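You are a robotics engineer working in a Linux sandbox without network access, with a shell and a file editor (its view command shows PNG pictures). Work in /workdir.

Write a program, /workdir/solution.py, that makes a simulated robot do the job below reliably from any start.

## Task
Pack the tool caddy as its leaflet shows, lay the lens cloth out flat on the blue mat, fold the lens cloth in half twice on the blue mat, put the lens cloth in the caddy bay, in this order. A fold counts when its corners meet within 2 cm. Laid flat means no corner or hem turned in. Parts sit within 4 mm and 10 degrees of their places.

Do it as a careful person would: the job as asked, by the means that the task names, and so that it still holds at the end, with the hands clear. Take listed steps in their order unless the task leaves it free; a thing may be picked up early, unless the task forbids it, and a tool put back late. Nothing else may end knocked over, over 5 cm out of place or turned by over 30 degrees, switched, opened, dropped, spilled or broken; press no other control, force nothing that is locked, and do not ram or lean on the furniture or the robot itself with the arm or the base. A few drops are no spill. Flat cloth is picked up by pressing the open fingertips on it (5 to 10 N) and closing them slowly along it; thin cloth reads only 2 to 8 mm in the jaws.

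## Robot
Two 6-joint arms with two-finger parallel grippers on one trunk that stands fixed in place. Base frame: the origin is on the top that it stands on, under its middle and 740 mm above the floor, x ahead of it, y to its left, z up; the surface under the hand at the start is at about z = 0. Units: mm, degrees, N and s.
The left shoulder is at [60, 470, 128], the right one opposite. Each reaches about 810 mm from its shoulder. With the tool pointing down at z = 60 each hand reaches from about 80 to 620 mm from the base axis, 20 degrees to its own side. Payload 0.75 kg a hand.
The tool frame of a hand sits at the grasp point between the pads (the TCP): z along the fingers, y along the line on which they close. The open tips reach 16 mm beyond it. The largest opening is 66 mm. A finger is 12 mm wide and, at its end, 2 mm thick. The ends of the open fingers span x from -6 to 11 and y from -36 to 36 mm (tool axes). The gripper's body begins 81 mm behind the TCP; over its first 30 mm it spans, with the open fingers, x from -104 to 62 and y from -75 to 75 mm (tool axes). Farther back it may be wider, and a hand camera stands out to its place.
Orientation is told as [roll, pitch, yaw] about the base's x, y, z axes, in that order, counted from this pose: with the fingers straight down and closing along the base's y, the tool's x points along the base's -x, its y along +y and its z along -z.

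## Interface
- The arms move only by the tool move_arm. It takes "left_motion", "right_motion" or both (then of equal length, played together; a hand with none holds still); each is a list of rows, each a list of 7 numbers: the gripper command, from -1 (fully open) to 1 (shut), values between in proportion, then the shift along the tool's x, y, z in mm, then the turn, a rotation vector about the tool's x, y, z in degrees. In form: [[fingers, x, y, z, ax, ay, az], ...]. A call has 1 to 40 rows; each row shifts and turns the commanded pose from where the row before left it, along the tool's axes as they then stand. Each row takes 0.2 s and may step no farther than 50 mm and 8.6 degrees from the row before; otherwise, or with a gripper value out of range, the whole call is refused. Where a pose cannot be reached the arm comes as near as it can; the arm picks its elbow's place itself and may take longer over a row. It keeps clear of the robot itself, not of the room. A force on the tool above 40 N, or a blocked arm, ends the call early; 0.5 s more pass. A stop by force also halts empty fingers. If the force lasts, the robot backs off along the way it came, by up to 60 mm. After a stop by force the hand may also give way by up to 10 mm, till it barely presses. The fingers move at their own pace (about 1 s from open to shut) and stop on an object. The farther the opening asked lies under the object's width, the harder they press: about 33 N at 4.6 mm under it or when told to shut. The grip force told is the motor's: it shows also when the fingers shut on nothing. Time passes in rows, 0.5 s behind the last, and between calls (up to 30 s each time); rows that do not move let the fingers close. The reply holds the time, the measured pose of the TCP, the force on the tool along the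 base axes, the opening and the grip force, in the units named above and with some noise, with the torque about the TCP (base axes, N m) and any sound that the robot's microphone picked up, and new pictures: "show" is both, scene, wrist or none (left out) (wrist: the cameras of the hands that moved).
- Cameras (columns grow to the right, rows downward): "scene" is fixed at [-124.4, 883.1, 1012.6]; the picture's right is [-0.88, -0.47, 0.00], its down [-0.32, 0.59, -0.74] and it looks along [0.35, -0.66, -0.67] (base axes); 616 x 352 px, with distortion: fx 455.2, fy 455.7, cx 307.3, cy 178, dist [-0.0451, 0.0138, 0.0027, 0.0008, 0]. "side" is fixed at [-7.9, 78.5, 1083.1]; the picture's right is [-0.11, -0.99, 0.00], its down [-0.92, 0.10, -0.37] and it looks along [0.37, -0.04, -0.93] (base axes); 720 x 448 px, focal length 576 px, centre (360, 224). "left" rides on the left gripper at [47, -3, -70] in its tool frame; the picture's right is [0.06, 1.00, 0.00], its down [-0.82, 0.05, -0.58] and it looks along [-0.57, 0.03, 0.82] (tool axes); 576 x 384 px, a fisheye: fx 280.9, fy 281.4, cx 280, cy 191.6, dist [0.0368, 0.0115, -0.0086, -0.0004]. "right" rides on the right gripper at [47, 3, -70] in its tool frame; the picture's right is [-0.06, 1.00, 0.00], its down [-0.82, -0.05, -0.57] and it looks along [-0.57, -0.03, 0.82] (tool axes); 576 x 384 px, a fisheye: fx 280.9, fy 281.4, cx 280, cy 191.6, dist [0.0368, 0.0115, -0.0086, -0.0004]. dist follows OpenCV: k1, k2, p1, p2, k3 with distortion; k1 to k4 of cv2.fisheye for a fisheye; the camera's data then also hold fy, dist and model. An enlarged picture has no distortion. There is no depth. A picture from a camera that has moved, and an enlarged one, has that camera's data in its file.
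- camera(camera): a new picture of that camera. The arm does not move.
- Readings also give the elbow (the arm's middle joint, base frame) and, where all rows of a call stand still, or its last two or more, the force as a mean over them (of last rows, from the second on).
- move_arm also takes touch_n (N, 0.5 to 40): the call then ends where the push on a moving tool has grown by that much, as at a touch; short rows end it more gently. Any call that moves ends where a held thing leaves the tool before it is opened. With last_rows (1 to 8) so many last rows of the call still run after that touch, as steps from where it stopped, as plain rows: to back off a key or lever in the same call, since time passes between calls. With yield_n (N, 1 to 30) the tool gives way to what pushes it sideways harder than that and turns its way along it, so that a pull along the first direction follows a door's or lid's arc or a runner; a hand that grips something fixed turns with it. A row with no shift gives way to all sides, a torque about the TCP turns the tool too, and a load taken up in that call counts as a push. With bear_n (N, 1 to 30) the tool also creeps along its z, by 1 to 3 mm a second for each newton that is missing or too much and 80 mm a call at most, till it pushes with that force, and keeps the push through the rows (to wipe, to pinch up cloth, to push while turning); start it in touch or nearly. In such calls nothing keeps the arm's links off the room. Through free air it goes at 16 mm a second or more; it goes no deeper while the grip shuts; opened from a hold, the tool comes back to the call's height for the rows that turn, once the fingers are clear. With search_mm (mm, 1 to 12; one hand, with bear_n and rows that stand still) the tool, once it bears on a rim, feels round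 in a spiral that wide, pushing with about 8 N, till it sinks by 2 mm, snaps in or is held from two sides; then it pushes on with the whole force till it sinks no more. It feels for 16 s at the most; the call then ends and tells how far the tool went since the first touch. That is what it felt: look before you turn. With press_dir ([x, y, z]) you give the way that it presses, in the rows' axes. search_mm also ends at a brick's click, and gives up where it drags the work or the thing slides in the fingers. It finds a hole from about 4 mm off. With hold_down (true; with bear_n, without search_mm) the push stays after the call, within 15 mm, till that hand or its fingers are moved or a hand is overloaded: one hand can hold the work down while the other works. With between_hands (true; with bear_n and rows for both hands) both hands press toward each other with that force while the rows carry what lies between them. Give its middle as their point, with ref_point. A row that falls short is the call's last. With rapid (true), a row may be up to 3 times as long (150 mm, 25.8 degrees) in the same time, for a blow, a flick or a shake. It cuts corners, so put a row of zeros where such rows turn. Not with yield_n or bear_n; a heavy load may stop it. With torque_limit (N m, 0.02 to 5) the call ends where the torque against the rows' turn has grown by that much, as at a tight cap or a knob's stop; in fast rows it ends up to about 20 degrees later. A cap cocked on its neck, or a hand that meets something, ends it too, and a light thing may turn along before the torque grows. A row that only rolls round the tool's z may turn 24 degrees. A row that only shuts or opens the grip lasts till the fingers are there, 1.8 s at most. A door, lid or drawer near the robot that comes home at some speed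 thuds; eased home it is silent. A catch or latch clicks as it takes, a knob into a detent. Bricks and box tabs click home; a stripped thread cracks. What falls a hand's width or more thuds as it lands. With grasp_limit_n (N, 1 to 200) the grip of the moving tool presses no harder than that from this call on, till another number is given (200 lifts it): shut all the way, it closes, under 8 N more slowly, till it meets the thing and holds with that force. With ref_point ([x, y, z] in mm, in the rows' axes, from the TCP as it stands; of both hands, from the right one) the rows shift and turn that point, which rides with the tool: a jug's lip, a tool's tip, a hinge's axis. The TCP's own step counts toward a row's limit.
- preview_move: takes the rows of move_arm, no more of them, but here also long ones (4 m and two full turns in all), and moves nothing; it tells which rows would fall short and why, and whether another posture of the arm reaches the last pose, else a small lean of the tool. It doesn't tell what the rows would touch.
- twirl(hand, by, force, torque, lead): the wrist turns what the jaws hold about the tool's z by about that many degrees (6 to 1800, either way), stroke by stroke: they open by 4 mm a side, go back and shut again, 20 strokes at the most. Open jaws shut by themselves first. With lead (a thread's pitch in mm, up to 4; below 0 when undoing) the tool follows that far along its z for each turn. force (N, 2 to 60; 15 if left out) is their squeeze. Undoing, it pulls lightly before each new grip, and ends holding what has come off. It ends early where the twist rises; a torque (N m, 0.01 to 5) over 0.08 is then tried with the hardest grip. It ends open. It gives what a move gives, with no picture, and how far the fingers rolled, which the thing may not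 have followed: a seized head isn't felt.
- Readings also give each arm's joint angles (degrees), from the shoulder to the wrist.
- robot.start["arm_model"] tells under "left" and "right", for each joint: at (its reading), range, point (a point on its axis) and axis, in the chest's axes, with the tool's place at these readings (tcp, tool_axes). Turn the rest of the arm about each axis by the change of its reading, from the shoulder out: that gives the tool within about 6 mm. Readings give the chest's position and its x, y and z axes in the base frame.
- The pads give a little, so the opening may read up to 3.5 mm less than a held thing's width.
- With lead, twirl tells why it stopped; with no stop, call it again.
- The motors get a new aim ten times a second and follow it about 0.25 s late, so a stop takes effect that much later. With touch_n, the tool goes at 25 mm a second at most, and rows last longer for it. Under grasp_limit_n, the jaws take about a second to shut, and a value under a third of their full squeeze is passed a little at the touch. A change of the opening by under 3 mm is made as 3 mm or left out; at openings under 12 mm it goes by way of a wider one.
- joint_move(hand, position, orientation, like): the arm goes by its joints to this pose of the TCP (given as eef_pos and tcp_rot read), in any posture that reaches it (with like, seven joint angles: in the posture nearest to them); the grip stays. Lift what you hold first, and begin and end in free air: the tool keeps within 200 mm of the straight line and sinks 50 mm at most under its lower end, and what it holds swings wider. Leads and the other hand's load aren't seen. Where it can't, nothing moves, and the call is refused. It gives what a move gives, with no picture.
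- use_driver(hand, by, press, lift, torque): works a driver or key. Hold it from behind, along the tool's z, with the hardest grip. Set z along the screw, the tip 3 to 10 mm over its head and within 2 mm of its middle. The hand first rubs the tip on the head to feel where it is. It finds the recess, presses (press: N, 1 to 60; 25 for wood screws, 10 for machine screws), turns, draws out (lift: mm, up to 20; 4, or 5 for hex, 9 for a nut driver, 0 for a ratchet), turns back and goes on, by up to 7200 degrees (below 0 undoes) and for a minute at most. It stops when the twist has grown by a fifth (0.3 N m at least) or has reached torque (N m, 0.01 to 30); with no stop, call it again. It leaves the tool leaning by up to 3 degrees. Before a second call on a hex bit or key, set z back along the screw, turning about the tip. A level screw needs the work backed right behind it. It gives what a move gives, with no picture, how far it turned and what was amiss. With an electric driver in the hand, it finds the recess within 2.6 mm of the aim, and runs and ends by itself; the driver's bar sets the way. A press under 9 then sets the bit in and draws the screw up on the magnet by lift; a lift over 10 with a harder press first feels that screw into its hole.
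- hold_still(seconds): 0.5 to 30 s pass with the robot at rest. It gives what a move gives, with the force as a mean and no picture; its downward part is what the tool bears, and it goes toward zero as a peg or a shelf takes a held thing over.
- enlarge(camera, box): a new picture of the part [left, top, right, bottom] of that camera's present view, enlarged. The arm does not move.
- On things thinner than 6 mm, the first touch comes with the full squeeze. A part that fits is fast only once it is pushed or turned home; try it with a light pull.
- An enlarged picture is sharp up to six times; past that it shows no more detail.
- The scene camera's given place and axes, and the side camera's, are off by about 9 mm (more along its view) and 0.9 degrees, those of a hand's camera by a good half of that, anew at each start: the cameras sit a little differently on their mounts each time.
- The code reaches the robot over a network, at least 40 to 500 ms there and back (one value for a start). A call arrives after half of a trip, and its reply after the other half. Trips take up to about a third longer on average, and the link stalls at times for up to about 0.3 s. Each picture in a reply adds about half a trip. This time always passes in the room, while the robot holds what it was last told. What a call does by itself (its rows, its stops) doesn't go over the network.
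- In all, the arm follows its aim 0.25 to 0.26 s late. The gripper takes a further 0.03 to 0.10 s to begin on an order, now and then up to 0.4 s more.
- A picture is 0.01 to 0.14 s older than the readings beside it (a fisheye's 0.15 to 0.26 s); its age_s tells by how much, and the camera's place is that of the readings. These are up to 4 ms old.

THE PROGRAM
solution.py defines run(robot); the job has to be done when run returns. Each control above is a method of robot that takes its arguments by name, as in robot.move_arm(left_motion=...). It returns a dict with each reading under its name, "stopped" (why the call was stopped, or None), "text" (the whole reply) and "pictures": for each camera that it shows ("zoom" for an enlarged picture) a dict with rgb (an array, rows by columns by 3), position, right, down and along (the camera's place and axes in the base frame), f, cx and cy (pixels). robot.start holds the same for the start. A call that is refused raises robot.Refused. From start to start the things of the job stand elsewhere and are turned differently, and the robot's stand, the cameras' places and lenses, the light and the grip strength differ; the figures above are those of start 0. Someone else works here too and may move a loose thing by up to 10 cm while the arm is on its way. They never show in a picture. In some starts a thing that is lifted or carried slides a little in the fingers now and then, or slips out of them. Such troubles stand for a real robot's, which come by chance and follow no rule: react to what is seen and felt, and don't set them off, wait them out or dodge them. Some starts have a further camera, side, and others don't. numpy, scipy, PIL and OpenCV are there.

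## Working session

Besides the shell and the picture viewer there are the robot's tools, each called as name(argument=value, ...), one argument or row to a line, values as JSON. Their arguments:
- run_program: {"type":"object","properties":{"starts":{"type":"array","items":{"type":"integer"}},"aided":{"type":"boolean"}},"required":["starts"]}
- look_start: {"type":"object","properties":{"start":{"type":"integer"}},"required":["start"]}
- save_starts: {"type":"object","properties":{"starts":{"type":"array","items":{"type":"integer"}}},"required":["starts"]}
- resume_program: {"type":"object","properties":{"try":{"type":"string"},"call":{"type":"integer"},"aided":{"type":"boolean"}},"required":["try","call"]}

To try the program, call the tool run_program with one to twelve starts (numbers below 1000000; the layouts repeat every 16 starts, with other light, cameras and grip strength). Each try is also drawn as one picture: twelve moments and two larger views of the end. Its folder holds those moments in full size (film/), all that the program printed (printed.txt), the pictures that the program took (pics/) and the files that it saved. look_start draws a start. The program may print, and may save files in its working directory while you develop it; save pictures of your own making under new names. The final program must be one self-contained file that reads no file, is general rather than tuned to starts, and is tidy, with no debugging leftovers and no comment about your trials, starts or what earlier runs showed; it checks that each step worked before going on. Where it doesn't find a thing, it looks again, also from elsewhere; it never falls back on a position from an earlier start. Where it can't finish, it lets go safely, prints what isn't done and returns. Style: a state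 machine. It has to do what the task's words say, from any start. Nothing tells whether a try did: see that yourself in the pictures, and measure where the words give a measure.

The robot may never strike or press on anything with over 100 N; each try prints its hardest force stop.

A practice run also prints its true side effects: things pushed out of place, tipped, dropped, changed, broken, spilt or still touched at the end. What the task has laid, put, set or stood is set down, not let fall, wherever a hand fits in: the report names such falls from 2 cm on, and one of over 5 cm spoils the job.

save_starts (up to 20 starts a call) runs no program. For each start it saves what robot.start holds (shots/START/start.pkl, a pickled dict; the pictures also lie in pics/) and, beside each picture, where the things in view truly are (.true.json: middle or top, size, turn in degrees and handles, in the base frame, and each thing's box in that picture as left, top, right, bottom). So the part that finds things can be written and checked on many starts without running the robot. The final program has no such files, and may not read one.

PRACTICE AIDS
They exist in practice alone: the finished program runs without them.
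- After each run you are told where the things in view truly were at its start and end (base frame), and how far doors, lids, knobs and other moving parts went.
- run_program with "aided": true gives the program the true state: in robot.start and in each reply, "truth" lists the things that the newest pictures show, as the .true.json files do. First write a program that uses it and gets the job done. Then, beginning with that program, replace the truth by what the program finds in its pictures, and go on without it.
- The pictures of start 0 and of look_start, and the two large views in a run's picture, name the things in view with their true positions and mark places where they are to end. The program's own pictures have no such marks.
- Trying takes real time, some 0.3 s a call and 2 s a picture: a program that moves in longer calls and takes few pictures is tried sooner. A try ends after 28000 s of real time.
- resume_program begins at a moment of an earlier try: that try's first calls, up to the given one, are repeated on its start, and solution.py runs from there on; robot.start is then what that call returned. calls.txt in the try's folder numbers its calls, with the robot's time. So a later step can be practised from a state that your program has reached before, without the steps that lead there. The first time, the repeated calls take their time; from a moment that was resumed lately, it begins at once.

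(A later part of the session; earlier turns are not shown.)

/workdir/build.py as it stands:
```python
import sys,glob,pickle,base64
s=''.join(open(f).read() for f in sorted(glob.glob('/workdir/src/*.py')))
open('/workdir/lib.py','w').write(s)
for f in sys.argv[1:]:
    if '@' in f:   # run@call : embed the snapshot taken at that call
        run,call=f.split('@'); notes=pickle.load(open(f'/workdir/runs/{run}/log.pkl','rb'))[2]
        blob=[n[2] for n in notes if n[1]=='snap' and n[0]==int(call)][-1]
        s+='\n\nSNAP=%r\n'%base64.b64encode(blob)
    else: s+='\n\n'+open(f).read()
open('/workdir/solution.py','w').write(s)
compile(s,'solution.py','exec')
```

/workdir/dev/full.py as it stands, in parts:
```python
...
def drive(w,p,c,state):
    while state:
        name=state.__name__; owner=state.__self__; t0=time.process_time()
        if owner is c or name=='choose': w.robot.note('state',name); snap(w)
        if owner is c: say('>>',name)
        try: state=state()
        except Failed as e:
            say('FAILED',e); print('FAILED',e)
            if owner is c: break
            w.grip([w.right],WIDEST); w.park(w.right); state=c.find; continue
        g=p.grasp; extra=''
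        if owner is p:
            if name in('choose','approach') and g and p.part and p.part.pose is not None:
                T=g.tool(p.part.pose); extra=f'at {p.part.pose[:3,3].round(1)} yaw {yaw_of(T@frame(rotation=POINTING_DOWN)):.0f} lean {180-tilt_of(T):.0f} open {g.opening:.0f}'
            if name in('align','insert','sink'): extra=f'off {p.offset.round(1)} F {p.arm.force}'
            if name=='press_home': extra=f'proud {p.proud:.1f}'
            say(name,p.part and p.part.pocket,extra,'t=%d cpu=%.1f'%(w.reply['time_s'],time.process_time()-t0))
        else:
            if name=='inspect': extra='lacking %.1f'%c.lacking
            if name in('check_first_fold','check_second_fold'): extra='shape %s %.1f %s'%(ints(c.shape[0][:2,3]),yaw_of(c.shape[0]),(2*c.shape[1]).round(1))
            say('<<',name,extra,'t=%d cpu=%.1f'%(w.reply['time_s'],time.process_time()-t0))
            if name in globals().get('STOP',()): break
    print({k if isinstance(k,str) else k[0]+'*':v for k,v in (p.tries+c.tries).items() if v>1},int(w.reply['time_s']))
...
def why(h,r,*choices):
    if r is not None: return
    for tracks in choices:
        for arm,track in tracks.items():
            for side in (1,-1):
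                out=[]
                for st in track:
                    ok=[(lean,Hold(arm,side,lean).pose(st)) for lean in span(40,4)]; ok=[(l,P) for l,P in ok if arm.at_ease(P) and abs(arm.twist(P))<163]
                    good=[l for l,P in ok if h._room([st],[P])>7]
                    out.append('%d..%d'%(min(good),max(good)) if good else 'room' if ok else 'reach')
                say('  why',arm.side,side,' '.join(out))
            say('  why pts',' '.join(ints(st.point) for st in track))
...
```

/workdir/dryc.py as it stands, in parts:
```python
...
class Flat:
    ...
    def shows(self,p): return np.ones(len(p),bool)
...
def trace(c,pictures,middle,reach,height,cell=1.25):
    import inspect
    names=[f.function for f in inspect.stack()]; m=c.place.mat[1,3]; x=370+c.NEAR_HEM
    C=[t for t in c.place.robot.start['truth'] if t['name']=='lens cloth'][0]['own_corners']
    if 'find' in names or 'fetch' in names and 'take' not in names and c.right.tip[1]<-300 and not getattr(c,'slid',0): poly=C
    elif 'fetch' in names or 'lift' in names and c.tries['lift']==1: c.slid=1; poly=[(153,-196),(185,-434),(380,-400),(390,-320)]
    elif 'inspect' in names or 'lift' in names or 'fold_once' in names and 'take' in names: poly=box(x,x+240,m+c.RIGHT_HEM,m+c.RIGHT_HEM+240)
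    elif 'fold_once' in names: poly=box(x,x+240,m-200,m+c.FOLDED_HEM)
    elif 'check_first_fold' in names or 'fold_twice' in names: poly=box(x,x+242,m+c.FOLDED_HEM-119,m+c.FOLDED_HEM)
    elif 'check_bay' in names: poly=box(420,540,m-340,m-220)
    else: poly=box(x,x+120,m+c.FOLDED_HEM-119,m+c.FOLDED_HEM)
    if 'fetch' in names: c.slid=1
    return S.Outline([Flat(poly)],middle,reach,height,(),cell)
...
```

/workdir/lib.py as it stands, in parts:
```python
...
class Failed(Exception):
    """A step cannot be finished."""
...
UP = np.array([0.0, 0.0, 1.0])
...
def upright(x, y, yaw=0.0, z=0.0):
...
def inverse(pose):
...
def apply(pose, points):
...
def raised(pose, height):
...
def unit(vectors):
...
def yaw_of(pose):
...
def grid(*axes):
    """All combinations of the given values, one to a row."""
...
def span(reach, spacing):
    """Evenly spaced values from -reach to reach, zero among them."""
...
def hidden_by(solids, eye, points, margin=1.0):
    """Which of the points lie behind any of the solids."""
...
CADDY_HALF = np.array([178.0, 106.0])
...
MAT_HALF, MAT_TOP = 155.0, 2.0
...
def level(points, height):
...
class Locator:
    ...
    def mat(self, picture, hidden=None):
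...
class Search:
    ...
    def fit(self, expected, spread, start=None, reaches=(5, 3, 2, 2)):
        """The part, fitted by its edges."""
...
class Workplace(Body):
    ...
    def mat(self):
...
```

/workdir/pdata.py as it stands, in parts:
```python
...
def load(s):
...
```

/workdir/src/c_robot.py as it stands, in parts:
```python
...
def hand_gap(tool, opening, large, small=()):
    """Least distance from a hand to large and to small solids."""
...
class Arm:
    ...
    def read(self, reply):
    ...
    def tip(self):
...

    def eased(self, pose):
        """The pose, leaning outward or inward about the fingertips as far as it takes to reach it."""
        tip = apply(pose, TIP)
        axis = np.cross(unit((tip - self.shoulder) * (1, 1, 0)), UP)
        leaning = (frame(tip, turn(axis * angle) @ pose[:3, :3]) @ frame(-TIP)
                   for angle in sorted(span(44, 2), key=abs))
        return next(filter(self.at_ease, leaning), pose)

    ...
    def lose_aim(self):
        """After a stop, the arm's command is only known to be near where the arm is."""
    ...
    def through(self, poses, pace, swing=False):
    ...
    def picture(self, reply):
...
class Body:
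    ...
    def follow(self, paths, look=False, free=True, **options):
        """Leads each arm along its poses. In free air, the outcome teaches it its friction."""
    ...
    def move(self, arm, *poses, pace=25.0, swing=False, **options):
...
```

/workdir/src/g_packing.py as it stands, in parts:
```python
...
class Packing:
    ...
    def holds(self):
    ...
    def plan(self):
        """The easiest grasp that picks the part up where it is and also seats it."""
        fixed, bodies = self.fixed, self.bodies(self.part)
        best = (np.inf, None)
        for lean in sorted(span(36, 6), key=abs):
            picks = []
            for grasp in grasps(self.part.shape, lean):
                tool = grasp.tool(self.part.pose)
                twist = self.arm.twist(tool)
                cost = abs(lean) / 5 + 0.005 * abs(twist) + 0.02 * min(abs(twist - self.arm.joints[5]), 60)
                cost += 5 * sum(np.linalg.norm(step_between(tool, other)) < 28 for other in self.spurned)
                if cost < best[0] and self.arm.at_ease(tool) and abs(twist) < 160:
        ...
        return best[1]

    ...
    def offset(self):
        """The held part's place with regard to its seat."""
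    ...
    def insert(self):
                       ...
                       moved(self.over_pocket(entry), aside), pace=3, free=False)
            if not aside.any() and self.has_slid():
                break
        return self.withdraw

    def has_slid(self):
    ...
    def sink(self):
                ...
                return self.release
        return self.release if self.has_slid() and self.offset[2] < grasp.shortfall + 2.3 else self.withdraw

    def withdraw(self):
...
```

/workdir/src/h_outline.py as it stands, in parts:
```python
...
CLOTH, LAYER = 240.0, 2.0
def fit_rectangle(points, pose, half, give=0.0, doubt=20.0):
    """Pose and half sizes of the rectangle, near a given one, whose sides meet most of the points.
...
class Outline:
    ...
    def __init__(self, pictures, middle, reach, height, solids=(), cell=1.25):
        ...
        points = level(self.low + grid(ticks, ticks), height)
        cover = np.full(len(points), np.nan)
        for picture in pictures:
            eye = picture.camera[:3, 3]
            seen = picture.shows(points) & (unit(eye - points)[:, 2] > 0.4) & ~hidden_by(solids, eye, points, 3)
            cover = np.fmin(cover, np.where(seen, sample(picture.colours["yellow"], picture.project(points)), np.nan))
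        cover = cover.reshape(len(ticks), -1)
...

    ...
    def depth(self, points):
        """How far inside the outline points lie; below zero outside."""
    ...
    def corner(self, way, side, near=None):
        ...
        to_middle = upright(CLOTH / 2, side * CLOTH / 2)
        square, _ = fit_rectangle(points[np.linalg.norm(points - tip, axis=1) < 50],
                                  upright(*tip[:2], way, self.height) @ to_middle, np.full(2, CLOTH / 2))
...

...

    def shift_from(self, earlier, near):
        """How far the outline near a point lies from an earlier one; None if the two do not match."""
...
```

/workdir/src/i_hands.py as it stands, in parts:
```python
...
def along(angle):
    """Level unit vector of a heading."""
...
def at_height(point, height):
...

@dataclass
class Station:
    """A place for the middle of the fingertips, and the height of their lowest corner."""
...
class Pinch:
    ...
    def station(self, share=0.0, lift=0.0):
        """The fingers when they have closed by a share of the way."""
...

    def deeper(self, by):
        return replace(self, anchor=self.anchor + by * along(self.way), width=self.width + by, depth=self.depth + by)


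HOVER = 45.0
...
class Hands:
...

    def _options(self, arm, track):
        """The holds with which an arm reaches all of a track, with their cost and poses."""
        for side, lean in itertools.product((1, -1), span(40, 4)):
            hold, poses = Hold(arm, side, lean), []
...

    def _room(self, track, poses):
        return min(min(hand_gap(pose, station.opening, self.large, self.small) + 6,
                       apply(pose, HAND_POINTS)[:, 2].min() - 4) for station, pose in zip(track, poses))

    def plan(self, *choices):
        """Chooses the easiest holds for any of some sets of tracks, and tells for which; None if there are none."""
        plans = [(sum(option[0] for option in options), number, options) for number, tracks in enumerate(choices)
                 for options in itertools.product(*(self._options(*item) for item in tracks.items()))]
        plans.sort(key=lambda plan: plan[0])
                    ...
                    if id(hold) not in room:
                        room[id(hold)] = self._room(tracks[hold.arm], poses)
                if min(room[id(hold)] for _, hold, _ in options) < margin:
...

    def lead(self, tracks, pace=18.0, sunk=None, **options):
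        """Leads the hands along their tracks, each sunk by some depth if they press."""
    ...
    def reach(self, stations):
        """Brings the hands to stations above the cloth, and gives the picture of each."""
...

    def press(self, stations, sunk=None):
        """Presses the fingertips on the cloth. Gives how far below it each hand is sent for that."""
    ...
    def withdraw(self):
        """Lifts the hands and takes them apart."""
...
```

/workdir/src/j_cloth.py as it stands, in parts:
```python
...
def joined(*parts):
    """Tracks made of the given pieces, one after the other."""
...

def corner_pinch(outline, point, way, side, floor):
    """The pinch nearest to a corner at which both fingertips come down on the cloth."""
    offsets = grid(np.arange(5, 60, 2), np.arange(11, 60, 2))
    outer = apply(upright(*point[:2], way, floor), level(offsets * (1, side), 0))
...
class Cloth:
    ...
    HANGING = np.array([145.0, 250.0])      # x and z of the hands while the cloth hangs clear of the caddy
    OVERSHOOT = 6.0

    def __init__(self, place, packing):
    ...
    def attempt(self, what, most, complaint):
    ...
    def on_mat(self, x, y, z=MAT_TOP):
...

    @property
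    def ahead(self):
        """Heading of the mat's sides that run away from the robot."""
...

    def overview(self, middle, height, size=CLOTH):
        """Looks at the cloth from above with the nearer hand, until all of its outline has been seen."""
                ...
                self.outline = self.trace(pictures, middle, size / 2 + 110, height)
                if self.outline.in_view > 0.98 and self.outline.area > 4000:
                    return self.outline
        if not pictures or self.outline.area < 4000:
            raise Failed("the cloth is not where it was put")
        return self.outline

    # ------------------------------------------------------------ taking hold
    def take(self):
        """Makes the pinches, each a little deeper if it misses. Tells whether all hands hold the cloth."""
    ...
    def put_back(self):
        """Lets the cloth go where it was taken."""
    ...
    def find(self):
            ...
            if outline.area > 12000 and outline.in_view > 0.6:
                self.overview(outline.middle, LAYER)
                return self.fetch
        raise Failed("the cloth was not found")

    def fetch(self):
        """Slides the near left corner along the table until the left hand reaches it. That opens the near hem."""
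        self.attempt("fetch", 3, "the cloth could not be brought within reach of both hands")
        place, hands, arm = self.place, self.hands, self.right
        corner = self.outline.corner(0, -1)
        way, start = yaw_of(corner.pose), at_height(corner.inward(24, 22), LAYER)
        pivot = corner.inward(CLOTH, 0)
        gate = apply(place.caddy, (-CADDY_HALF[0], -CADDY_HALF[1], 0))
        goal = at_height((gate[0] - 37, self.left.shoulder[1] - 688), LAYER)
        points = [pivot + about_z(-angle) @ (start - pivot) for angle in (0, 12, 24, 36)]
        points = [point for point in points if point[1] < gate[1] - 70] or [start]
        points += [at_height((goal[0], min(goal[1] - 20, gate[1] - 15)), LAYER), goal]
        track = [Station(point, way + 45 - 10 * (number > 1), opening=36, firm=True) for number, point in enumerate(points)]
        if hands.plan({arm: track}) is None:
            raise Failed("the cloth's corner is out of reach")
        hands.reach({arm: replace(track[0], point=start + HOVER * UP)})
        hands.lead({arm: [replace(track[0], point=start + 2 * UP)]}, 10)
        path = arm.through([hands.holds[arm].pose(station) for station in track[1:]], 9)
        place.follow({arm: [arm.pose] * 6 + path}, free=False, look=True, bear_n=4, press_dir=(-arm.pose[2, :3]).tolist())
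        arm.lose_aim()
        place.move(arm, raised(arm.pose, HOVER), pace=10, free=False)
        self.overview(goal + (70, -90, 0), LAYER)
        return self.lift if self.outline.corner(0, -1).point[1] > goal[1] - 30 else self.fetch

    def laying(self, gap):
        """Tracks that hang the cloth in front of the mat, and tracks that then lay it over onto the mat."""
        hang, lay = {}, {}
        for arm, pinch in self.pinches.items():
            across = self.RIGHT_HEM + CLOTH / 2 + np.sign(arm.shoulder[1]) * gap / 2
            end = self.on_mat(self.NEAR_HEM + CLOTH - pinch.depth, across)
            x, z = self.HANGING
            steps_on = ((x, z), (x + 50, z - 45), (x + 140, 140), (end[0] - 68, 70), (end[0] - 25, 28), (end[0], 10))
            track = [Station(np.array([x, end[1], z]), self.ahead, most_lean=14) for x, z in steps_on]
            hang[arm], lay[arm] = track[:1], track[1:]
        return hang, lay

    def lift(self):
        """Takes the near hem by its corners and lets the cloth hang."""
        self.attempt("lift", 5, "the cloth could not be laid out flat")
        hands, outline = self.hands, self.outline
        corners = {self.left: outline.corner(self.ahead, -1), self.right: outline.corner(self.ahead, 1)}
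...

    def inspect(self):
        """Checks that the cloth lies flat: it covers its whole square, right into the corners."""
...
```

```bash
cd /workdir && python3 - <<'E'
def sub(p,*pairs):
    s=open(p).read()
    for a,b in pairs:
        assert s.count(a)==1,(p,a,s.count(a)); s=s.replace(a,b)
    open(p,'w').write(s)
open('ed.py','w').write('''def sub(p,*pairs):
    s=open(p).read()
    for a,b in pairs:
        assert s.count(a)==1,(p,a,s.count(a)); s=s.replace(a,b)
    open(p,'w').write(s)
def between(p,a,b,new):
    s=open(p).read(); i=s.index(a); j=s.index(b,i) if b else len(s)
    open(p,'w').write(s[:i]+new+s[j:])
''')
from ed import *
sub('src/c_robot.py',('''    def eased(self, pose):''','''    def foot_gap(self, pose, opening):
        """About how much nearer to its own foot the arm would still let the hand come."""
        balls = apply(pose, np.array([(0, 20 + opening / 2, -32), (0, -20 - opening / 2, -32), (-10, 0, -180)]))
        offsets = balls - level([self.shoulder] * 3, 0) - np.minimum(balls[:, 2:], 45) * UP
        return (np.linalg.norm(offsets, axis=1) - (138, 138, 212)).min()

    def eased(self, pose):'''))
sub('src/g_packing.py',('''                cost += 5 * sum(''','''                cost += max(0.0, 15 - self.arm.foot_gap(tool, grasp.width + 16)) / 2
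                cost += 5 * sum('''),
('''        return self.release if self.has_slid() and self.offset[2] < grasp.shortfall + 2.3 else self.withdraw
''','''        self.has_slid()
        allowed = 2.3 if self.tries[self.part.pocket, "align"] < 2 else 5.0
        return self.release if self.offset[2] < grasp.shortfall + allowed else self.withdraw
'''))
sub('src/h_outline.py',('''            seen = picture.shows(points) & (unit(eye - points)[:, 2] > 0.4) & ~hidden_by(solids, eye, points, 3)
''','''            hidden = hidden_by(solids, eye, coarse, 4).reshape(len(ticks[::3]), -1)
            hidden = hidden.repeat(3, 0).repeat(3, 1)[:len(ticks), :len(ticks)].ravel()
            seen = picture.shows(points) & (unit(eye - points)[:, 2] > 0.4) & ~hidden
'''),('''        cover = np.full(len(points), np.nan)
''','''        coarse = level(self.low + cell + grid(ticks[::3], ticks[::3]), height)
        cover = np.full(len(points), np.nan)
'''))
between('src/h_outline.py','        square, _ = fit_rectangle(points[np','    def shift_from','''        square, _ = best_rectangle(points[np.linalg.norm(points - tip, axis=1) < 50], np.full(2, CLOTH / 2), 0.0,
                                   [upright(*tip[:2], way + turned, self.height) @ to_middle for turned in (0, -25, 25)])
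        pose = square @ inverse(to_middle)
        return Corner(pose, side, max(0.0, -float(self.depth(pose[:3, 3]))))

    def rectangle(self, half, give=0.0):
        """Pose and half sizes of the rectangle that fits best."""
        return best_rectangle(self.points, np.array(half), give,
                              [upright(*self.middle[:2], yaw, self.height) for yaw in span(45, 15)])

''')
sub('src/h_outline.py',('''@dataclass
class Corner:''','''def best_rectangle(points, half, give, guesses):
    def misfit(fit):
        local = apply(inverse(fit[0]), points)[:, :2]
        return np.minimum(np.abs((np.abs(local) - fit[1]).max(1)), 8).mean()

    return min((fit_rectangle(points, guess, half, give) for guess in guesses), key=misfit)


@dataclass
class Corner:'''))
sub('src/i_hands.py',('''    def _options(self, arm, track):''','''    def _options(self, arm, track, sides):'''),
('itertools.product((1, -1), span(40, 4))','itertools.product(sides, span(40, 4))'),
('''    def _room(self, track, poses):
        return min(min(hand_gap(pose, station.opening, self.large, self.small) + 6,
''','''    def _room(self, arm, track, poses):
        return min(min(hand_gap(pose, station.opening, self.large, self.small) + 6, arm.foot_gap(pose, station.opening),
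'''),('self._room(tracks[hold.arm], poses)','self._room(hold.arm, tracks[hold.arm], poses)'),
('''    def plan(self, *choices):''','''    def plan(self, *choices, holding=False):'''),
('''itertools.product(*(self._options(*item) for item in tracks.items()))]''','''itertools.product(*(self._options(arm, track, (self.holds[arm].side,) if holding else (1, -1))
                                                    for arm, track in tracks.items()))]'''),
('''    @property
    def holding(self):''','''    def spread(self, pinches):
        """Sets the gathered cloth down, and draws it out flat again with the outer finger."""
        sunk = self.press({arm: pinch.station(1.0) for arm, pinch in pinches.items()})
        self.lead({arm: [pinch.station(share) for share in np.linspace(1, -0.4, 10)] for arm, pinch in pinches.items()},
                  sunk=sunk)
        self.lead({arm: [pinch.drawn(by).station(-0.4) for by in (0, 3, 6, 9)] for arm, pinch in pinches.items()}, sunk=sunk)
        self.lead({arm: [pinch.drawn(9).station(-0.4, HOVER)] for arm, pinch in pinches.items()}, 10, look=True)

    @property
    def holding(self):'''),
('''    def deeper(self, by):''','''    def drawn(self, by):
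        return replace(self, anchor=self.anchor - by * along(self.way))

    def deeper(self, by):'''))
sub('dev/full.py',('h._room([st],[P])','h._room(arm,[st],[P])'))
p='src/j_cloth.py'
sub(p,('def corner_pinch(outline, point, way, side, floor):','def corner_pinch(outline, point, way, side, floor, stub=5):'),
 ('np.arange(5, 60, 2), np.arange(11','np.arange(stub, 60, 2), np.arange(11'),
 ('''    def overview(self, middle, height, size=CLOTH):''','''    def overview(self, middle, height, size=CLOTH, enough=0.98):'''),
 ('''                if self.outline.in_view > 0.98 and self.outline.area > 4000:
                    return self.outline
        if not pictures or self.outline.area < 4000:
            raise Failed("the cloth is not where it was put")
        return self.outline
''','''                if self.outline.area > 4000 and (self.outline.in_view > enough or len(pictures) > 3):
                    return self.outline
        raise Failed("the cloth is not where it was put")
'''),('''                self.overview(outline.middle, LAYER)
''','''                self.overview(outline.middle, LAYER, enough=0.9)
'''))
between(p,'    def fetch(self):','    def inspect(self):','''    def fetch(self):
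        """Slides the cloth by its left hem round the arm's foot, until the left hand reaches that hem's near corner."""
        self.attempt("fetch", 4, "the cloth could not be brought within reach of both hands")
        place, hands, arm = self.place, self.hands, self.right
        foot = arm.shoulder * (1, 1, 0)
        corner = self.outline.corner(-25, -1)
        spots = (np.array([length, -22, 0]) for length in range(45, 200, 5))
        spot = next(spot for spot in spots if np.linalg.norm(apply(corner.pose, spot) - foot) > 190 + 10 * self.tries["fetch"])
        gate = apply(place.caddy, (-CADDY_HALF[0], -CADDY_HALF[1], 0))
        y = self.left.shoulder[1] - 653
        goal = upright(gate[0] - max(50, (y - gate[1] + 12) / np.tan(np.radians(-self.FETCHED_HEM))), y, self.FETCHED_HEM, LAYER)
        start, entry = apply(corner.pose, spot), apply(goal, spot + (95, -12, 0))
        between = (start + entry) / 2 - foot
        route = [(start, yaw_of(corner.pose)), (apply(goal, spot), self.FETCHED_HEM)]
        if start[1] < entry[1]:
            route[1:1] = [(foot + between * max(1, 195 / np.linalg.norm(between)), (route[0][1] + self.FETCHED_HEM) / 2),
                          (entry, self.FETCHED_HEM)]
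        track = [Station(at_height(point, LAYER), way, opening=44, firm=True) for point, way in route]
        if hands.plan({arm: track}) is None:
            raise Failed("the cloth's hem is out of reach")
        hands.slide(arm, track)
        self.overview(apply(goal, (130, -30, 0)), LAYER, enough=0.6)
        return self.lift

    def laying(self, gap):
        """Tracks that hang the cloth in front of the mat, tracks that lay it on the mat, and the pinches' places there."""
        hang, lay, ends = {}, {}, {}
        for arm, pinch in self.pinches.items():
            across = self.RIGHT_HEM + CLOTH / 2 + np.sign(arm.shoulder[1]) * gap / 2
            end = self.on_mat(self.NEAR_HEM + CLOTH - pinch.depth - 9, across, MAT_TOP + LAYER / 2)
            ends[arm] = replace(pinch, anchor=end, way=self.ahead + 180)
            x, z = self.HANGING
            steps_on = ((x, z), (x + 50, z - 45), (x + 140, 140), (end[0] - 60, 70), (end[0] - 15, 34), (end[0] + 9, 20))
            track = [Station(np.array([x, end[1], z]), self.ahead + 180) for x, z in steps_on]
            hang[arm], lay[arm] = track[:1], track[1:]
        return hang, lay, ends

    def lift(self):
        """Takes the left hem by its corners and lets the cloth hang."""
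        self.attempt("lift", 5, "the cloth could not be laid out flat")
        hands, outline = self.hands, self.outline
        corners = {self.left: outline.corner(self.FETCHED_HEM - 85, 1), self.right: outline.corner(self.FETCHED_HEM - 70, -1)}
        choices = []
        for skews in sorted(itertools.product((0, -20, 20), repeat=2), key=np.linalg.norm):
            self.pinches = {arm: corner_pinch(outline, corner.point, yaw_of(corner.pose) + skew, corner.side, LAYER / 2, 9)
                            for (arm, corner), skew in zip(corners.items(), skews)}
            gap = min(np.linalg.norm(np.subtract(*(pinch.anchor for pinch in self.pinches.values()))), CLOTH - 22) - 4
            rising = {arm: [Station(at_height(pinch.anchor + (5, 15, 0), 70), pinch.way),
                            Station(np.array([self.HANGING[0] + 20, self.left.shoulder[1] - 660, self.HANGING[1]])
                                    + np.sign(arm.shoulder[1]) * gap / 2 * along(100), 190, most_lean=24)]
                      for arm, pinch in self.pinches.items()}
            if hands.plan(joined(self.pinching, rising)) is not None and all(
                    hold.side * arm.shoulder[1] > 0 for arm, hold in hands.holds.items()):
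                break
        else:
            return self.fetch
        if not self.take():
            self.put_back()
            self.overview(outline.middle, outline.height, enough=0.6)
            return self.lift
        hands.lead(rising, 26, look=True)
        hang, lay, ends = self.laying(gap)
        if hands.plan(joined(hang, lay, {arm: [end.station(1.0), end.drawn(9).station(-0.4)] for arm, end in ends.items()}),
                      holding=True) is None:
            raise Failed("the mat is out of reach")
        hands.lead(hang, 26)
        return self.lay

    def lay(self):
        """Draws the held hem straight, and lays the cloth out on the mat."""
        hands = self.hands
        wanted = gap = np.linalg.norm(self.left.tip - self.right.tip)
        while wanted < CLOTH - 14 and wanted - gap < 4:
            wanted += 8
            hands.lead(self.laying(wanted)[0], sunk={arm: 0 for arm in self.pinches})
            gap = np.linalg.norm(self.left.tip - self.right.tip)
        hang, lay, ends = self.laying(min(gap - 3, CLOTH - 20))
        hands.lead(joined(hang, lay), 22, look=True)
        hands.spread(ends)
        hands.withdraw()
        return self.inspect

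''')
sub(p,('''    OVERSHOOT = 6.0
''','''    FETCHED_HEM = -55.0     # heading of the left hem when the cloth lies between the caddy and the arm's foot
    OVERSHOOT = 6.0
'''))
sub('src/i_hands.py',('''    def press(self, stations, sunk=None):''','''    def slide(self, arm, track):
        """Presses the fingertips on the cloth, and draws it along with them."""
        self.reach({arm: replace(track[0], point=track[0].point + HOVER * UP)})
        self.lead({arm: [replace(track[0], point=track[0].point + 2 * UP)]}, 10)
        path = arm.through([self.holds[arm].pose(station) for station in track[1:]], 10)
        self.place.follow({arm: [arm.pose] * 6 + path}, free=False, look=True, bear_n=4, press_dir=(-arm.pose[2, :3]).tolist())
        arm.lose_aim()
        self.place.move(arm, raised(arm.pose, HOVER), pace=10, free=False)

    def press(self, stations, sunk=None):'''))
sub('dryc.py',("poly=[(153,-196),(185,-434),(380,-400),(390,-320)]","x0={90:126,140:161,190:164}[round(m)]; poly=apply(upright(x0,-183,-55),level([(0,0),(240,0),(240,-150),(0,-200)],0))"))
sub('dev/full.py',("extra='lacking %.1f'%c.lacking","extra='lacking %.1f'%c.lacking; state=c.fold_once"))
E
python3 build.py dev/log.py dev/full.py && time python3 dryc.py 1 3 0 7 12; grep -h -A9 "Traceback" tmp/dry1.txt; grep -h "plan\|why\|FAILED" tmp/dry1.txt tmp/dry3.txt tmp/dry0.txt | cut -c1-200 | head -50
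```

```text
===== 1
{} 252
===== 3
{} 253
===== 0
{} 252
===== 7
{} 253
===== 12
{} 252
[2]   plan 0 [('r', 1, 4)]
[10]   plan 0 [('l', 1, 40), ('r', 1, 0)]
[10]   plan 0 [('l', 1, 40), ('r', -1, 0)]
[20]   plan 0 [('l', 1, 8), ('r', -1, 12)]
[35]   plan 0 [('l', 1, 0), ('r', -1, 16)]
[50]   plan 0 [('l', -1, -20), ('r', 1, -8)]
[65]   plan 0 [('r', -1, 4)]
[2]   plan 0 [('r', 1, 4)]
[9]   plan 0 [('l', 1, 36), ('r', 1, 0)]
[9]   plan 0 [('l', 1, 36), ('r', -1, 0)]
[18]   plan 0 [('l', 1, 0), ('r', -1, 20)]
[33]   plan 1 [('r', 1, -4), ('l', -1, 12)]
[47]   plan 0 [('l', -1, 0), ('r', -1, 28)]
[62]   plan 0 [('r', -1, 20)]
[2]   plan 0 [('r', 1, 0)]
[9]   plan 0 [('l', 1, 36), ('r', 1, 0)]
[9]   plan 0 [('l', 1, 36), ('r', -1, 0)]
[18]   plan 0 [('l', 1, 0), ('r', -1, 32)]
[34]   plan 1 [('r', 1, -8), ('l', -1, 0)]
[48]   plan 0 [('l', -1, 0), ('r', -1, 36)]
[63]   plan 0 [('r', -1, 32)]
real	0m16.670s
user	0m16.435s
sys	0m0.311s
```

```bash
cd /workdir && python3 - <<'E'
from ed import *
sub('src/i_hands.py',('def plan(self, *choices, holding=False):','def plan(self, *choices, sides=None):'),
('(self.holds[arm].side,) if holding else (1, -1))','(sides[arm],) if sides else (1, -1))'))
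sub('src/j_cloth.py',('''            if hands.plan(joined(self.pinching, rising)) is not None and all(
                    hold.side * arm.shoulder[1] > 0 for arm, hold in hands.holds.items()):''','''            if hands.plan(joined(self.pinching, rising), sides=facing) is not None:'''),
('holding=True) is None','sides=facing) is None'),('''        choices = []
        for skews''','''        facing = {self.left: 1, self.right: -1}
        for skews'''))
import pickle
for s in (0,1,2,3,5,7):
    n=pickle.load(open(f'runs/023_start{s}/log.pkl','rb'))[2] if s!=3 else []
    print(s,[(x[0],x[2]) for x in n if x[1]=='state' and x[2]!='choose'][:3])
E
echo "FROM='find'" > dev/from.py; python3 build.py dev/log.py dev/full.py && python3 dryc.py 1 0; grep -h "plan\|why\|FAILED" tmp/dry1.txt tmp/dry0.txt | cut -c1-200 | head -50 | tr '\n' ' '; tail -2 runs/023_start1/calls.txt
```

```text
0 [(189, 'find'), (193, 'fetch'), (203, 'lift')]
1 [(181, 'find'), (184, 'fetch'), (205, 'fetch')]
2 [(169, 'find'), (174, 'fetch')]
3 []
5 [(168, 'find'), (173, 'fetch'), (182, 'fetch')]
7 [(199, 'find'), (204, 'fetch'), (226, 'lift')]
===== 1
{} 249
===== 0
{} 251
[2]   plan 0 [('r', 1, 4)] [10]   plan 0 [('l', 1, 40), ('r', -1, 0)] [20]   plan 0 [('l', 1, 4), ('r', -1, 8)] [33]   plan 0 [('l', 1, 0), ('r', -1, 16)] [48]   plan 0 [('l', -1, -20), ('r', 1, -8)] [63]   plan 0 [('r', -1, 4)] [2]   plan 0 [('r', 1, 0)] [9]   plan 0 [('l', 1, 36), ('r', -1, 0)] [19]   plan 0 [('l', 1, 0), ('r', -1, 32)] [33]   plan 1 [('r', 1, -8), ('l', -1, 0)] [47]   plan 0 [('l', -1, 0), ('r', -1, 36)] [62]   plan 0 [('r', -1, 32)] 246 1216.5 s move_arm
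247 1239.8 s move_arm
```

```bash
cd /workdir
python3 build.py dev/log.py dev/full.py dev/from.py 023_start1@181
```

```text
(no output)
```

resume_program(
  try="023_start1",
  call=181,
  aided=true,
)

```text
start 1: the program ran to its end; ended at 931 s after 117 calls; force stops 0; side effects: none; picture: runs/025_start1/film.png
truly, at the start (base frame, mm): solder pump middle [423.0, -408.0, 11.0], turned -97.0 degrees; tip pack middle [538.0, -457.0, 17.0], turned 162.0 degrees; pocket multimeter middle [241.0, -380.0, 15.0], turned -46.0 degrees; meter battery middle [639.0, -443.0, 24.0], turned -21.0 degrees; meter battery middle [577.0, -504.0, 24.0], turned -34.0 degrees; flux bottle middle [545.0, -391.0, 39.0], turned -72.0 degrees; solder spool middle [342.0, -369.0, 15.0], turned 3.0 degrees; tip cleaner middle [347.0, -437.0, 14.0], turned 28.0 degrees; wire spool middle [484.0, -615.0, 17.0], turned 62.0 degrees; wire spool middle [668.0, -599.0, 17.0], turned -53.0 degrees; lens cloth middle [302.0, -583.0, 9.0], its own corners [[179.0, -535.0, 1.0], [191.0, -646.0, 1.0], [429.0, -610.0, 1.0], [415.0, -529.0, 1.0]], 42% lying open; blue mat top [370.0, 90.0, 2.0], turned -90.0 degrees; caddy bay top [482.0, -190.0, 7.0], turned -90.0 degrees; brown mailer right back ear middle [401.0, 452.0, 2.0], turned to 0.0 degrees (shut 90.0, open 0.0); brown mailer right outer wall middle [320.0, 443.0, 2.0], turned to -0.0 degrees (shut 90.0, open 0.0); brown mailer right lid wing middle [485.0, 462.0, 2.0], turned to 0.0 degrees (shut 90.0, open 0.0)
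truly, at the end (base frame, mm): solder pump middle [238.0, -167.0, 23.0], turned -90.0 degrees; tip pack middle [239.0, -268.0, 29.0], turned -90.0 degrees; pocket multimeter middle [293.0, -139.0, 27.0], turned -90.0 degrees; meter battery middle [293.0, -200.0, 36.0], turned -90.0 degrees; meter battery middle [294.0, -232.0, 36.0], turned 90.0 degrees; flux bottle middle [295.0, -268.0, 51.0], turned -23.0 degrees; solder spool middle [362.0, -114.0, 27.0], turned 34.0 degrees; tip cleaner middle [362.0, -169.0, 26.0], turned 57.0 degrees; wire spool middle [361.0, -220.0, 29.0], turned 133.0 degrees; wire spool middle [363.0, -267.0, 29.0], turned -2.0 degrees; lens cloth middle [481.0, -178.0, 12.0], its own corners [[548.0, -122.0, 8.0], [508.0, -149.0, 7.0], [496.0, -141.0, 9.0], [492.0, -101.0, 18.0]], 28% lying open; blue mat top [370.0, 90.0, 2.0], turned -90.0 degrees; caddy bay top [482.0, -190.0, 7.0], turned -90.0 degrees; brown mailer right outer wall middle [320.0, 443.0, 2.0], turned to -0.0 degrees (shut 90.0, open 0.0); brown mailer right wall top middle [320.0, 410.0, 2.0], turned to 0.0 degrees (shut 90.0, open 0.0); brown mailer right inner wall middle [320.0, 378.0, 2.0], turned to 0.0 degrees (shut 90.0, open 0.0)
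truly, parts that move: brown mailer right back ear turns from 90 (shut) to 0 (open) degrees: 0 at the start, 0 to 0 on the way, 0 at the end; brown mailer right outer wall turns from 90 (shut) to 0 (open) degrees: -0 at the start, -0 to -0 on the way, -0 at the end; brown mailer right lid wing turns from 90 (shut) to 0 (open) degrees: 0 at the start, 0 to 0 on the way, 0 at the end; brown mailer right wall top turns from 90 (shut) to 0 (open) degrees: 0 at the start, 0 to 0 on the way, 0 at the end; brown mailer right inner wall turns from 90 (shut) to 0 (open) degrees: 0 at the start, 0 to 0 on the way, 0 at the end
{'fetch': 2, 'lift': 2, 'stow': 2} 930
```

```bash
cd /workdir; ls runs | tail -1; cut -c1-200 runs/$(ls runs | tail -1)/say.txt | grep -v ">>"
```

```text
025_start1
[3]   overview area 0.450 in view 1.00 | true 181,-534,1 194,-645,1 432,-608,1 417,-527,1 open 0.42 top 31
[3] << find  t=528 cpu=1.2
[3]   plan 0 [('r', 1, 4)]
[5]     lead r 244,-556,48 o43.5 F1,0,1 | 181,-534,1 194,-645,1 432,-608,1 417,-527,1 open 0.42 top 31
[11]   overview area 0.822 in view 0.68 | true 121,-193,1 20,-405,4 244,-496,5 303,-324,4 open 0.84 top 23
[11] << fetch  t=557 cpu=0.5
[11]   plan None False
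[11]   why left 1 reach reach reach 4..40 0..40
[11]   why left -1 reach reach reach -40..0 reach
[11]   why pts 114,-221,1 105,-233,1 114,-221,46 110,-218,70 147,-86,250
[11]   why right 1 -36..28 -36..36 -40..40 -40..40 -40..40
[11]   why right -1 -24..32 -28..28 -40..40 -40..40 -40..40
[11]   why pts 286,-338,1 283,-354,1 286,-338,46 288,-339,70 183,-294,250
[11]   plan None False
[11]   why left 1 reach reach reach 4..40 0..40
[11]   why left -1 reach reach reach -40..0 reach
[11]   why pts 114,-221,1 105,-233,1 114,-221,46 110,-218,70 148,-93,250
[11]   why right 1 -36..24 -36..36 -40..40 -40..40 -40..40
[11]   why right -1 -4..40 -32..40 -40..40 -40..40 -40..40
[11]   why pts 280,-331,1 271,-345,1 280,-331,46 276,-330,70 182,-287,250
[11]   plan None False
[11]   why left 1 reach reach reach 4..40 0..40
[11]   why left -1 reach reach reach -40..0 reach
[11]   why pts 114,-221,1 105,-233,1 114,-221,46 110,-218,70 146,-85,250
[11]   why right 1 -36..28 -36..28 -40..40 -40..40 -40..40
[11]   why right -1 -20..0 -20..-8 -32..0 -40..-4 -40..40
[11]   why pts 283,-344,1 285,-360,1 283,-344,46 290,-345,70 184,-295,250
[11]   plan None False
[11]   why left 1 40..40 reach reach 8..40 0..40
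[11]   why left -1 room reach -40..-40 -40..-8 reach
[11]   why pts 112,-227,1 99,-236,1 112,-227,46 104,-221,70 146,-85,250
[11]   why right 1 -36..28 -36..36 -40..40 -40..40 -40..40
[11]   why right -1 -24..32 -28..28 -40..40 -40..40 -40..40
[11]   why pts 286,-338,1 283,-354,1 286,-338,46 288,-339,70 184,-295,250
[11]   plan None False
[11]   why left 1 reach reach reach -8..40 0..40
[11]   why left -1 reach reach reach -40..8 reach
[11]   why pts 124,-221,1 119,-236,1 124,-221,46 124,-221,70 148,-93,250
[11]   why right 1 -36..28 -36..36 -40..40 -40..40 -40..40
[11]   why right -1 -24..32 -28..28 -40..40 -40..40 -40..40
[11]   why pts 286,-338,1 283,-354,1 286,-338,46 288,-339,70 182,-287,250
[11]   plan None False
[11]   why left 1 40..40 reach reach 8..40 0..40
[11]   why left -1 room reach -40..-40 -40..-8 reach
[11]   why pts 112,-227,1 99,-236,1 112,-227,46 104,-221,70 148,-92,250
[11]   why right 1 -36..24 -36..36 -40..40 -40..40 -40..40
[11]   why right -1 -4..40 -32..40 -40..40 -40..40 -40..40
[11]   why pts 280,-331,1 271,-345,1 280,-331,46 276,-330,70 182,-288,250
[11]   plan None False
[11]   why left 1 40..40 reach reach 8..40 0..40
[11]   why left -1 room reach -40..-40 -40..-8 reach
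[11]   why pts 112,-227,1 99,-236,1 112,-227,46 104,-221,70 146,-85,250
[11]   why right 1 -36..28 -36..28 -40..40 -40..40 -40..40
[11]   why right -1 -20..0 -20..-8 -32..0 -40..-4 -40..40
[11]   why pts 283,-344,1 285,-360,1 283,-344,46 290,-345,70 184,-295,250
[11]   plan None False
[11]   why left 1 reach reach reach -8..40 4..40
[11]   why left -1 reach reach reach -40..8 reach
[11]   why pts 124,-221,1 119,-236,1 124,-221,46 124,-221,70 149,-100,250
[11]   why right 1 -36..24 -36..36 -40..40 -40..40 -40..40
[11]   why right -1 -4..40 -32..40 -40..40 -40..40 -40..40
[11]   why pts 280,-331,1 271,-345,1 280,-331,46 276,-330,70 181,-280,250
[11]   plan None False
[11]   why left 1 reach reach reach -8..40 0..40
[11]   why left -1 reach reach reach -40..8 reach
[11]   why pts 124,-221,1 119,-236,1 124,-221,46 124,-221,70 147,-90,250
[11]   why right 1 -36..28 -36..28 -40..40 -40..40 -40..40
[11]   why right -1 -20..0 -20..-8 -32..0 -40..-4 -40..40
[11]   why pts 283,-344,1 285,-360,1 283,-344,46 290,-345,70 183,-290,250
[11] << lift  t=557 cpu=7.0
[11]   plan 0 [('r', 1, 0)]
[13]     lead r 145,-239,48 o43.5 F-1,-2,-2 | 121,-193,1 20,-405,4 244,-496,5 303,-324,4 open 0.84 top 23
[18]   overview area 0.791 in view 0.67 | true 121,-185,1 12,-392,4 234,-490,5 291,-314,5 open 0.82 top 25
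[18] << fetch  t=587 cpu=0.5
[18]   plan None False
[18]   why left 1 reach reach reach 0..40 0..40
[18]   why left -1 reach reach reach -40..4 reach
[18]   why pts 113,-211,1 102,-223,1 113,-211,46 107,-208,70 147,-88,250
[18]   why right 1 -36..20 -36..32 -40..40 -40..40 -40..40
[18]   why right -1 -16..28 -24..24 -40..36 -40..40 -40..40
[18]   why pts 276,-329,1 274,-345,1 276,-329,46 279,-330,70 183,-292,250
[18]   plan None False
[18]   why left 1 reach reach reach 0..40 0..40
[18]   why left -1 reach reach reach -40..4 reach
[18]   why pts 113,-211,1 102,-223,1 113,-211,46 107,-208,70 148,-95,250
[18]   why right 1 -36..-4 -36..40 -40..40 -40..40 -40..40
[18]   why right -1 8..40 -36..40 -40..40 -40..40 -40..40
[18]   why pts 269,-323,1 262,-337,1 269,-323,46 267,-322,70 182,-285,250
[18]   plan None False
[18]   why left 1 reach reach reach 0..40 0..40
[18]   why left -1 reach reach reach -40..4 reach
[18]   why pts 113,-211,1 102,-223,1 113,-211,46 107,-208,70 147,-85,250
[18]   why right 1 0..28 -36..28 -40..40 -40..40 -40..40
[18]   why right -1 -20..-4 -20..-8 -32..-4 -36..-8 -40..40
[18]   why pts 273,-335,1 277,-351,1 273,-335,46 282,-336,70 183,-295,250
[18]   plan 0 [('l', 1, 40), ('r', -1, 0)]
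[22]     lead l 110,-217,50 o32.1 F1,5,-1 r 275,-330,43 o31.5 F-2,0,-2 | 121,-185,1 12,-392,4 234,-490,5 291,-314,5 open 0.82 top 25
[22]     shift [0. 0.]
[22]     shift [-0.7  0. ]
[24]     press l d5.3 F8 off 1,-2,0 r d0.8 F18 off 2,1,1
[26]     lead l 100,-225,21 o1.8 F1,-8,1 r 271,-346,19 o1.8 F-3,0,0 | 101,-191,15 12,-392,4 233,-490,5 279,-338,7 open 0.75 top 30
[26]     pinch l at 96,-225,1 G41 o1.8 r at 273,-345,1 G41 o1.8
[27]     lead l 147,-86,249 o1.8 F2,-9,4 r 181,-293,252 o1.8 F-1,1,-1 | 162,-61,257 147,-80,52 187,-312,45 192,-301,239 open 0.16 top 258
[27]   plan 0 [('l', 1, 8), ('r', -1, 8)]
[28]     lead l 146,183,251 o1.8 F1,-3,-2 r 144,-30,251 o1.8 F-1,1,-3 | 
[28] << lift  t=628 cpu=3.3
[29]     lead l 146,185,249 o1.8 F1,-11,3 r 146,-32,249 o1.8 F2,14,3 | 
[30]     lead l 426,182,23 o1.8 F-2,-1,0 r 426,-29,21 o1.8 F-4,-3,-2 | 445,203,34 236,197,6 221,-46,4 435,-38,10 open 0.88 top 34
[32]     press l d2.5 F12 off 3,-4,5 r d3.8 F9 off 1,2,1
[35]     lead l 450,185,48 o44.7 F2,-1,0 r 454,-32,49 o45.0 F7,6,1 | 474,201,3 238,198,6 222,-45,4 458,-29,4 open 0.95 top 20
[36] << lay  t=650 cpu=0.2
[40]   overview area 0.972 in view 1.00 | true 474,201,3 238,198,6 222,-45,4 458,-29,4 open 0.95 top 20
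[40] << inspect lacking 19.7 t=670 cpu=1.1
[40]   plan 1 [('r', 1, 0), ('l', -1, 20)]
[43]     lead r 235,-22,47 o31.8 F1,2,0 l 434,-13,49 o31.5 F-2,4,-1 | 474,201,3 238,198,6 222,-45,4 458,-29,4 open 0.95 top 20
[43]     shift [-0.7  0. ]
[43]     shift [1.4 0. ]
[45]     press r d2.6 F16 off 1,1,2 l d4.2 F13 off 0,-1,1
[47]     lead r 234,-8,17 o2.1 F-1,-3,-1 l 437,4,18 o1.5 F2,-3,0 | 472,198,3 237,197,6 222,-9,3 430,-24,5 open 0.87 top 28
[47]     pinch r at 234,-8,2 G37 o2.1 l at 437,6,2 G37 o1.5
[48]     lead r 235,-99,88 o2.1 F0,2,-1 l 434,-83,93 o1.5 F1,-4,1 | 462,88,3 233,78,6 223,-103,75 429,-111,73 open 0.74 top 100
[49]     lead r 243,42,11 o2.1 F-3,-4,-2 l 452,50,12 o1.5 F-2,2,0 | 464,98,3 234,68,5 232,30,4 439,23,22 open 0.43 top 26
[50]     lead r 244,112,48 o66.0 F3,10,1 l 451,121,48 o66.0 F4,-4,0 | 464,98,4 233,68,3 223,67,10 441,69,8 open 0.45 top 23
[51] << fold_once  t=711 cpu=1.9
[54]   overview area 0.446 in view 1.00 | true 464,98,4 232,68,3 222,67,10 440,69,8 open 0.45 top 23
[54] << check_first_fold shape 346,39 5.3 [244.8 104.8] t=729 cpu=1.1
[54]   plan 0 [('l', -1, -8), ('r', -1, 32)]
[57]     lead l 455,87,51 o47.1 F-4,3,-2 r 474,11,48 o42.0 F6,4,0 | 464,98,4 232,68,3 222,67,10 440,69,8 open 0.45 top 23
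[57]     shift [0.7 0.7]
[57]     shift [0.7 6.3]
[60]     press l d3.4 F10 off 1,0,0 r d8.6 F9 off 4,1,1
[62]     lead l 434,82,18 o2.4 F5,-5,0 r 453,15,24 o1.5 F-3,-3,0 | 433,91,18 232,68,3 222,66,9 433,67,18 open 0.42 top 34
[62]     pinch l at 432,84,2 G34 o2.4 r at 452,15,2 G30 o1.5
[63]     lead l 337,74,88 o2.4 F-2,-1,-3 r 345,2,99 o1.5 F-3,2,-3 | 336,82,87 232,68,3 222,66,10 337,58,87 open 0.27 top 106
[64]     lead l 247,67,19 o2.4 F0,-7,-1 r 248,-6,22 o1.5 F1,7,-1 | 246,75,18 232,68,2 220,67,10 246,51,19 open 0.22 top 34
[65]     lead l 182,64,48 o66.0 F1,-1,0 r 186,-19,50 o65.7 F0,1,0 | 195,83,17 232,68,3 219,62,3 200,47,1 open 0.26 top 20
[66] << fold_twice  t=768 cpu=1.0
[70]   overview area 0.268 in view 1.00 | true 196,83,17 233,68,3 220,62,3 200,47,1 open 0.26 top 20
[70] << check_second_fold shape 251,29 1.9 [140.6 115.1] t=787 cpu=0.6
[70]   plan 0 [('r', -1, 8)]
[73]     lead r 320,30,52 o27.9 F-3,-5,-2 | 196,83,17 233,68,3 220,62,3 200,47,1 open 0.26 top 20
[73]     shift [0.  6.3]
[75]     press r d3.7 F14 off 2,0,1
[77]     lead r 307,36,18 o0.0 F-1,-1,-1 | 199,88,18 233,68,3 220,62,3 199,49,1 open 0.26 top 22
[77]     pinch r at 306,37,2 G16 o0.0
[78]     lead r 321,36,42 o27.9 F6,10,1 | 199,88,18 233,68,3 220,62,3 199,49,1 open 0.26 top 22
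[78]     shift [1.4 0.7]
[80]     press r d3.7 F13 off 1,0,1
[82]     lead r 301,37,20 o0.0 F0,1,-2 | 194,90,18 228,69,3 215,63,3 196,50,1 open 0.26 top 22
[82]     pinch r at 300,37,2 G22 o0.0
[83]     lead r 315,37,50 o33.9 F4,8,1 | 194,90,18 228,69,3 215,63,3 196,50,1 open 0.26 top 22
[83]     shift [-4.2  0.7]
[86]     press r d7.7 F12 off 1,1,1
[88]     lead r 293,36,16 o0.0 F2,4,0 | 192,90,18 226,69,3 212,63,3 193,51,1 open 0.26 top 22
[88]     pinch r at 294,37,2 G28 o0.0
[90] << stow  t=838 cpu=0.5
[94]   overview area 0.264 in view 1.00 | true 192,89,18 226,69,3 212,63,3 193,51,1 open 0.27 top 21
[94] << check_second_fold shape 244,29 2.3 [138.8 114.5] t=861 cpu=0.7
[94]   plan 0 [('r', -1, 8)]
[97]     lead r 311,32,50 o27.9 F-4,-6,-2 | 192,89,18 226,69,3 212,63,3 193,51,1 open 0.27 top 21
[97]     shift [1.4 2.1]
[100]     press r d7.6 F12 off 1,0,1
[102]     lead r 299,34,19 o0.0 F5,8,0 | 192,89,18 226,69,3 212,63,3 193,51,1 open 0.27 top 21
[102]     pinch r at 298,34,2 G16 o0.0
[103]     lead r 313,34,45 o27.9 F4,6,0 | 192,89,18 226,69,3 212,63,3 193,51,1 open 0.27 top 21
[103]     shift [0.7 0.7]
[105]     press r d3.7 F11 off 0,2,1
[107]     lead r 293,34,21 o0.0 F-2,-2,0 | 190,90,18 223,70,3 210,65,3 191,52,1 open 0.26 top 21
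[107]     pinch r at 292,33,2 G22 o0.0
[108]     lead r 310,33,52 o33.9 F-2,-4,-1 | 190,90,18 223,70,3 210,65,3 191,52,1 open 0.26 top 21
[108]     shift [-2.1  0.7]
[110]     press r d3.6 F13 off 1,0,1
[112]     lead r 286,33,21 o1.5 F-1,-3,0 | 188,92,19 223,70,3 209,65,2 188,54,1 open 0.24 top 29
[112]     pinch r at 286,33,2 G28 o1.5
[113]     lead r 482,-240,20 o1.5 F-4,-1,-2 | 550,-119,8 509,-147,8 498,-139,9 493,-100,18 open 0.27 top 37
[115] << stow  t=920 cpu=0.6
[116]   overview area 0.284 in view 1.00 | true 549,-120,8 509,-147,7 497,-139,9 493,-99,18 open 0.28 top 29
[117] << check_bay  t=930 cpu=0.2
```

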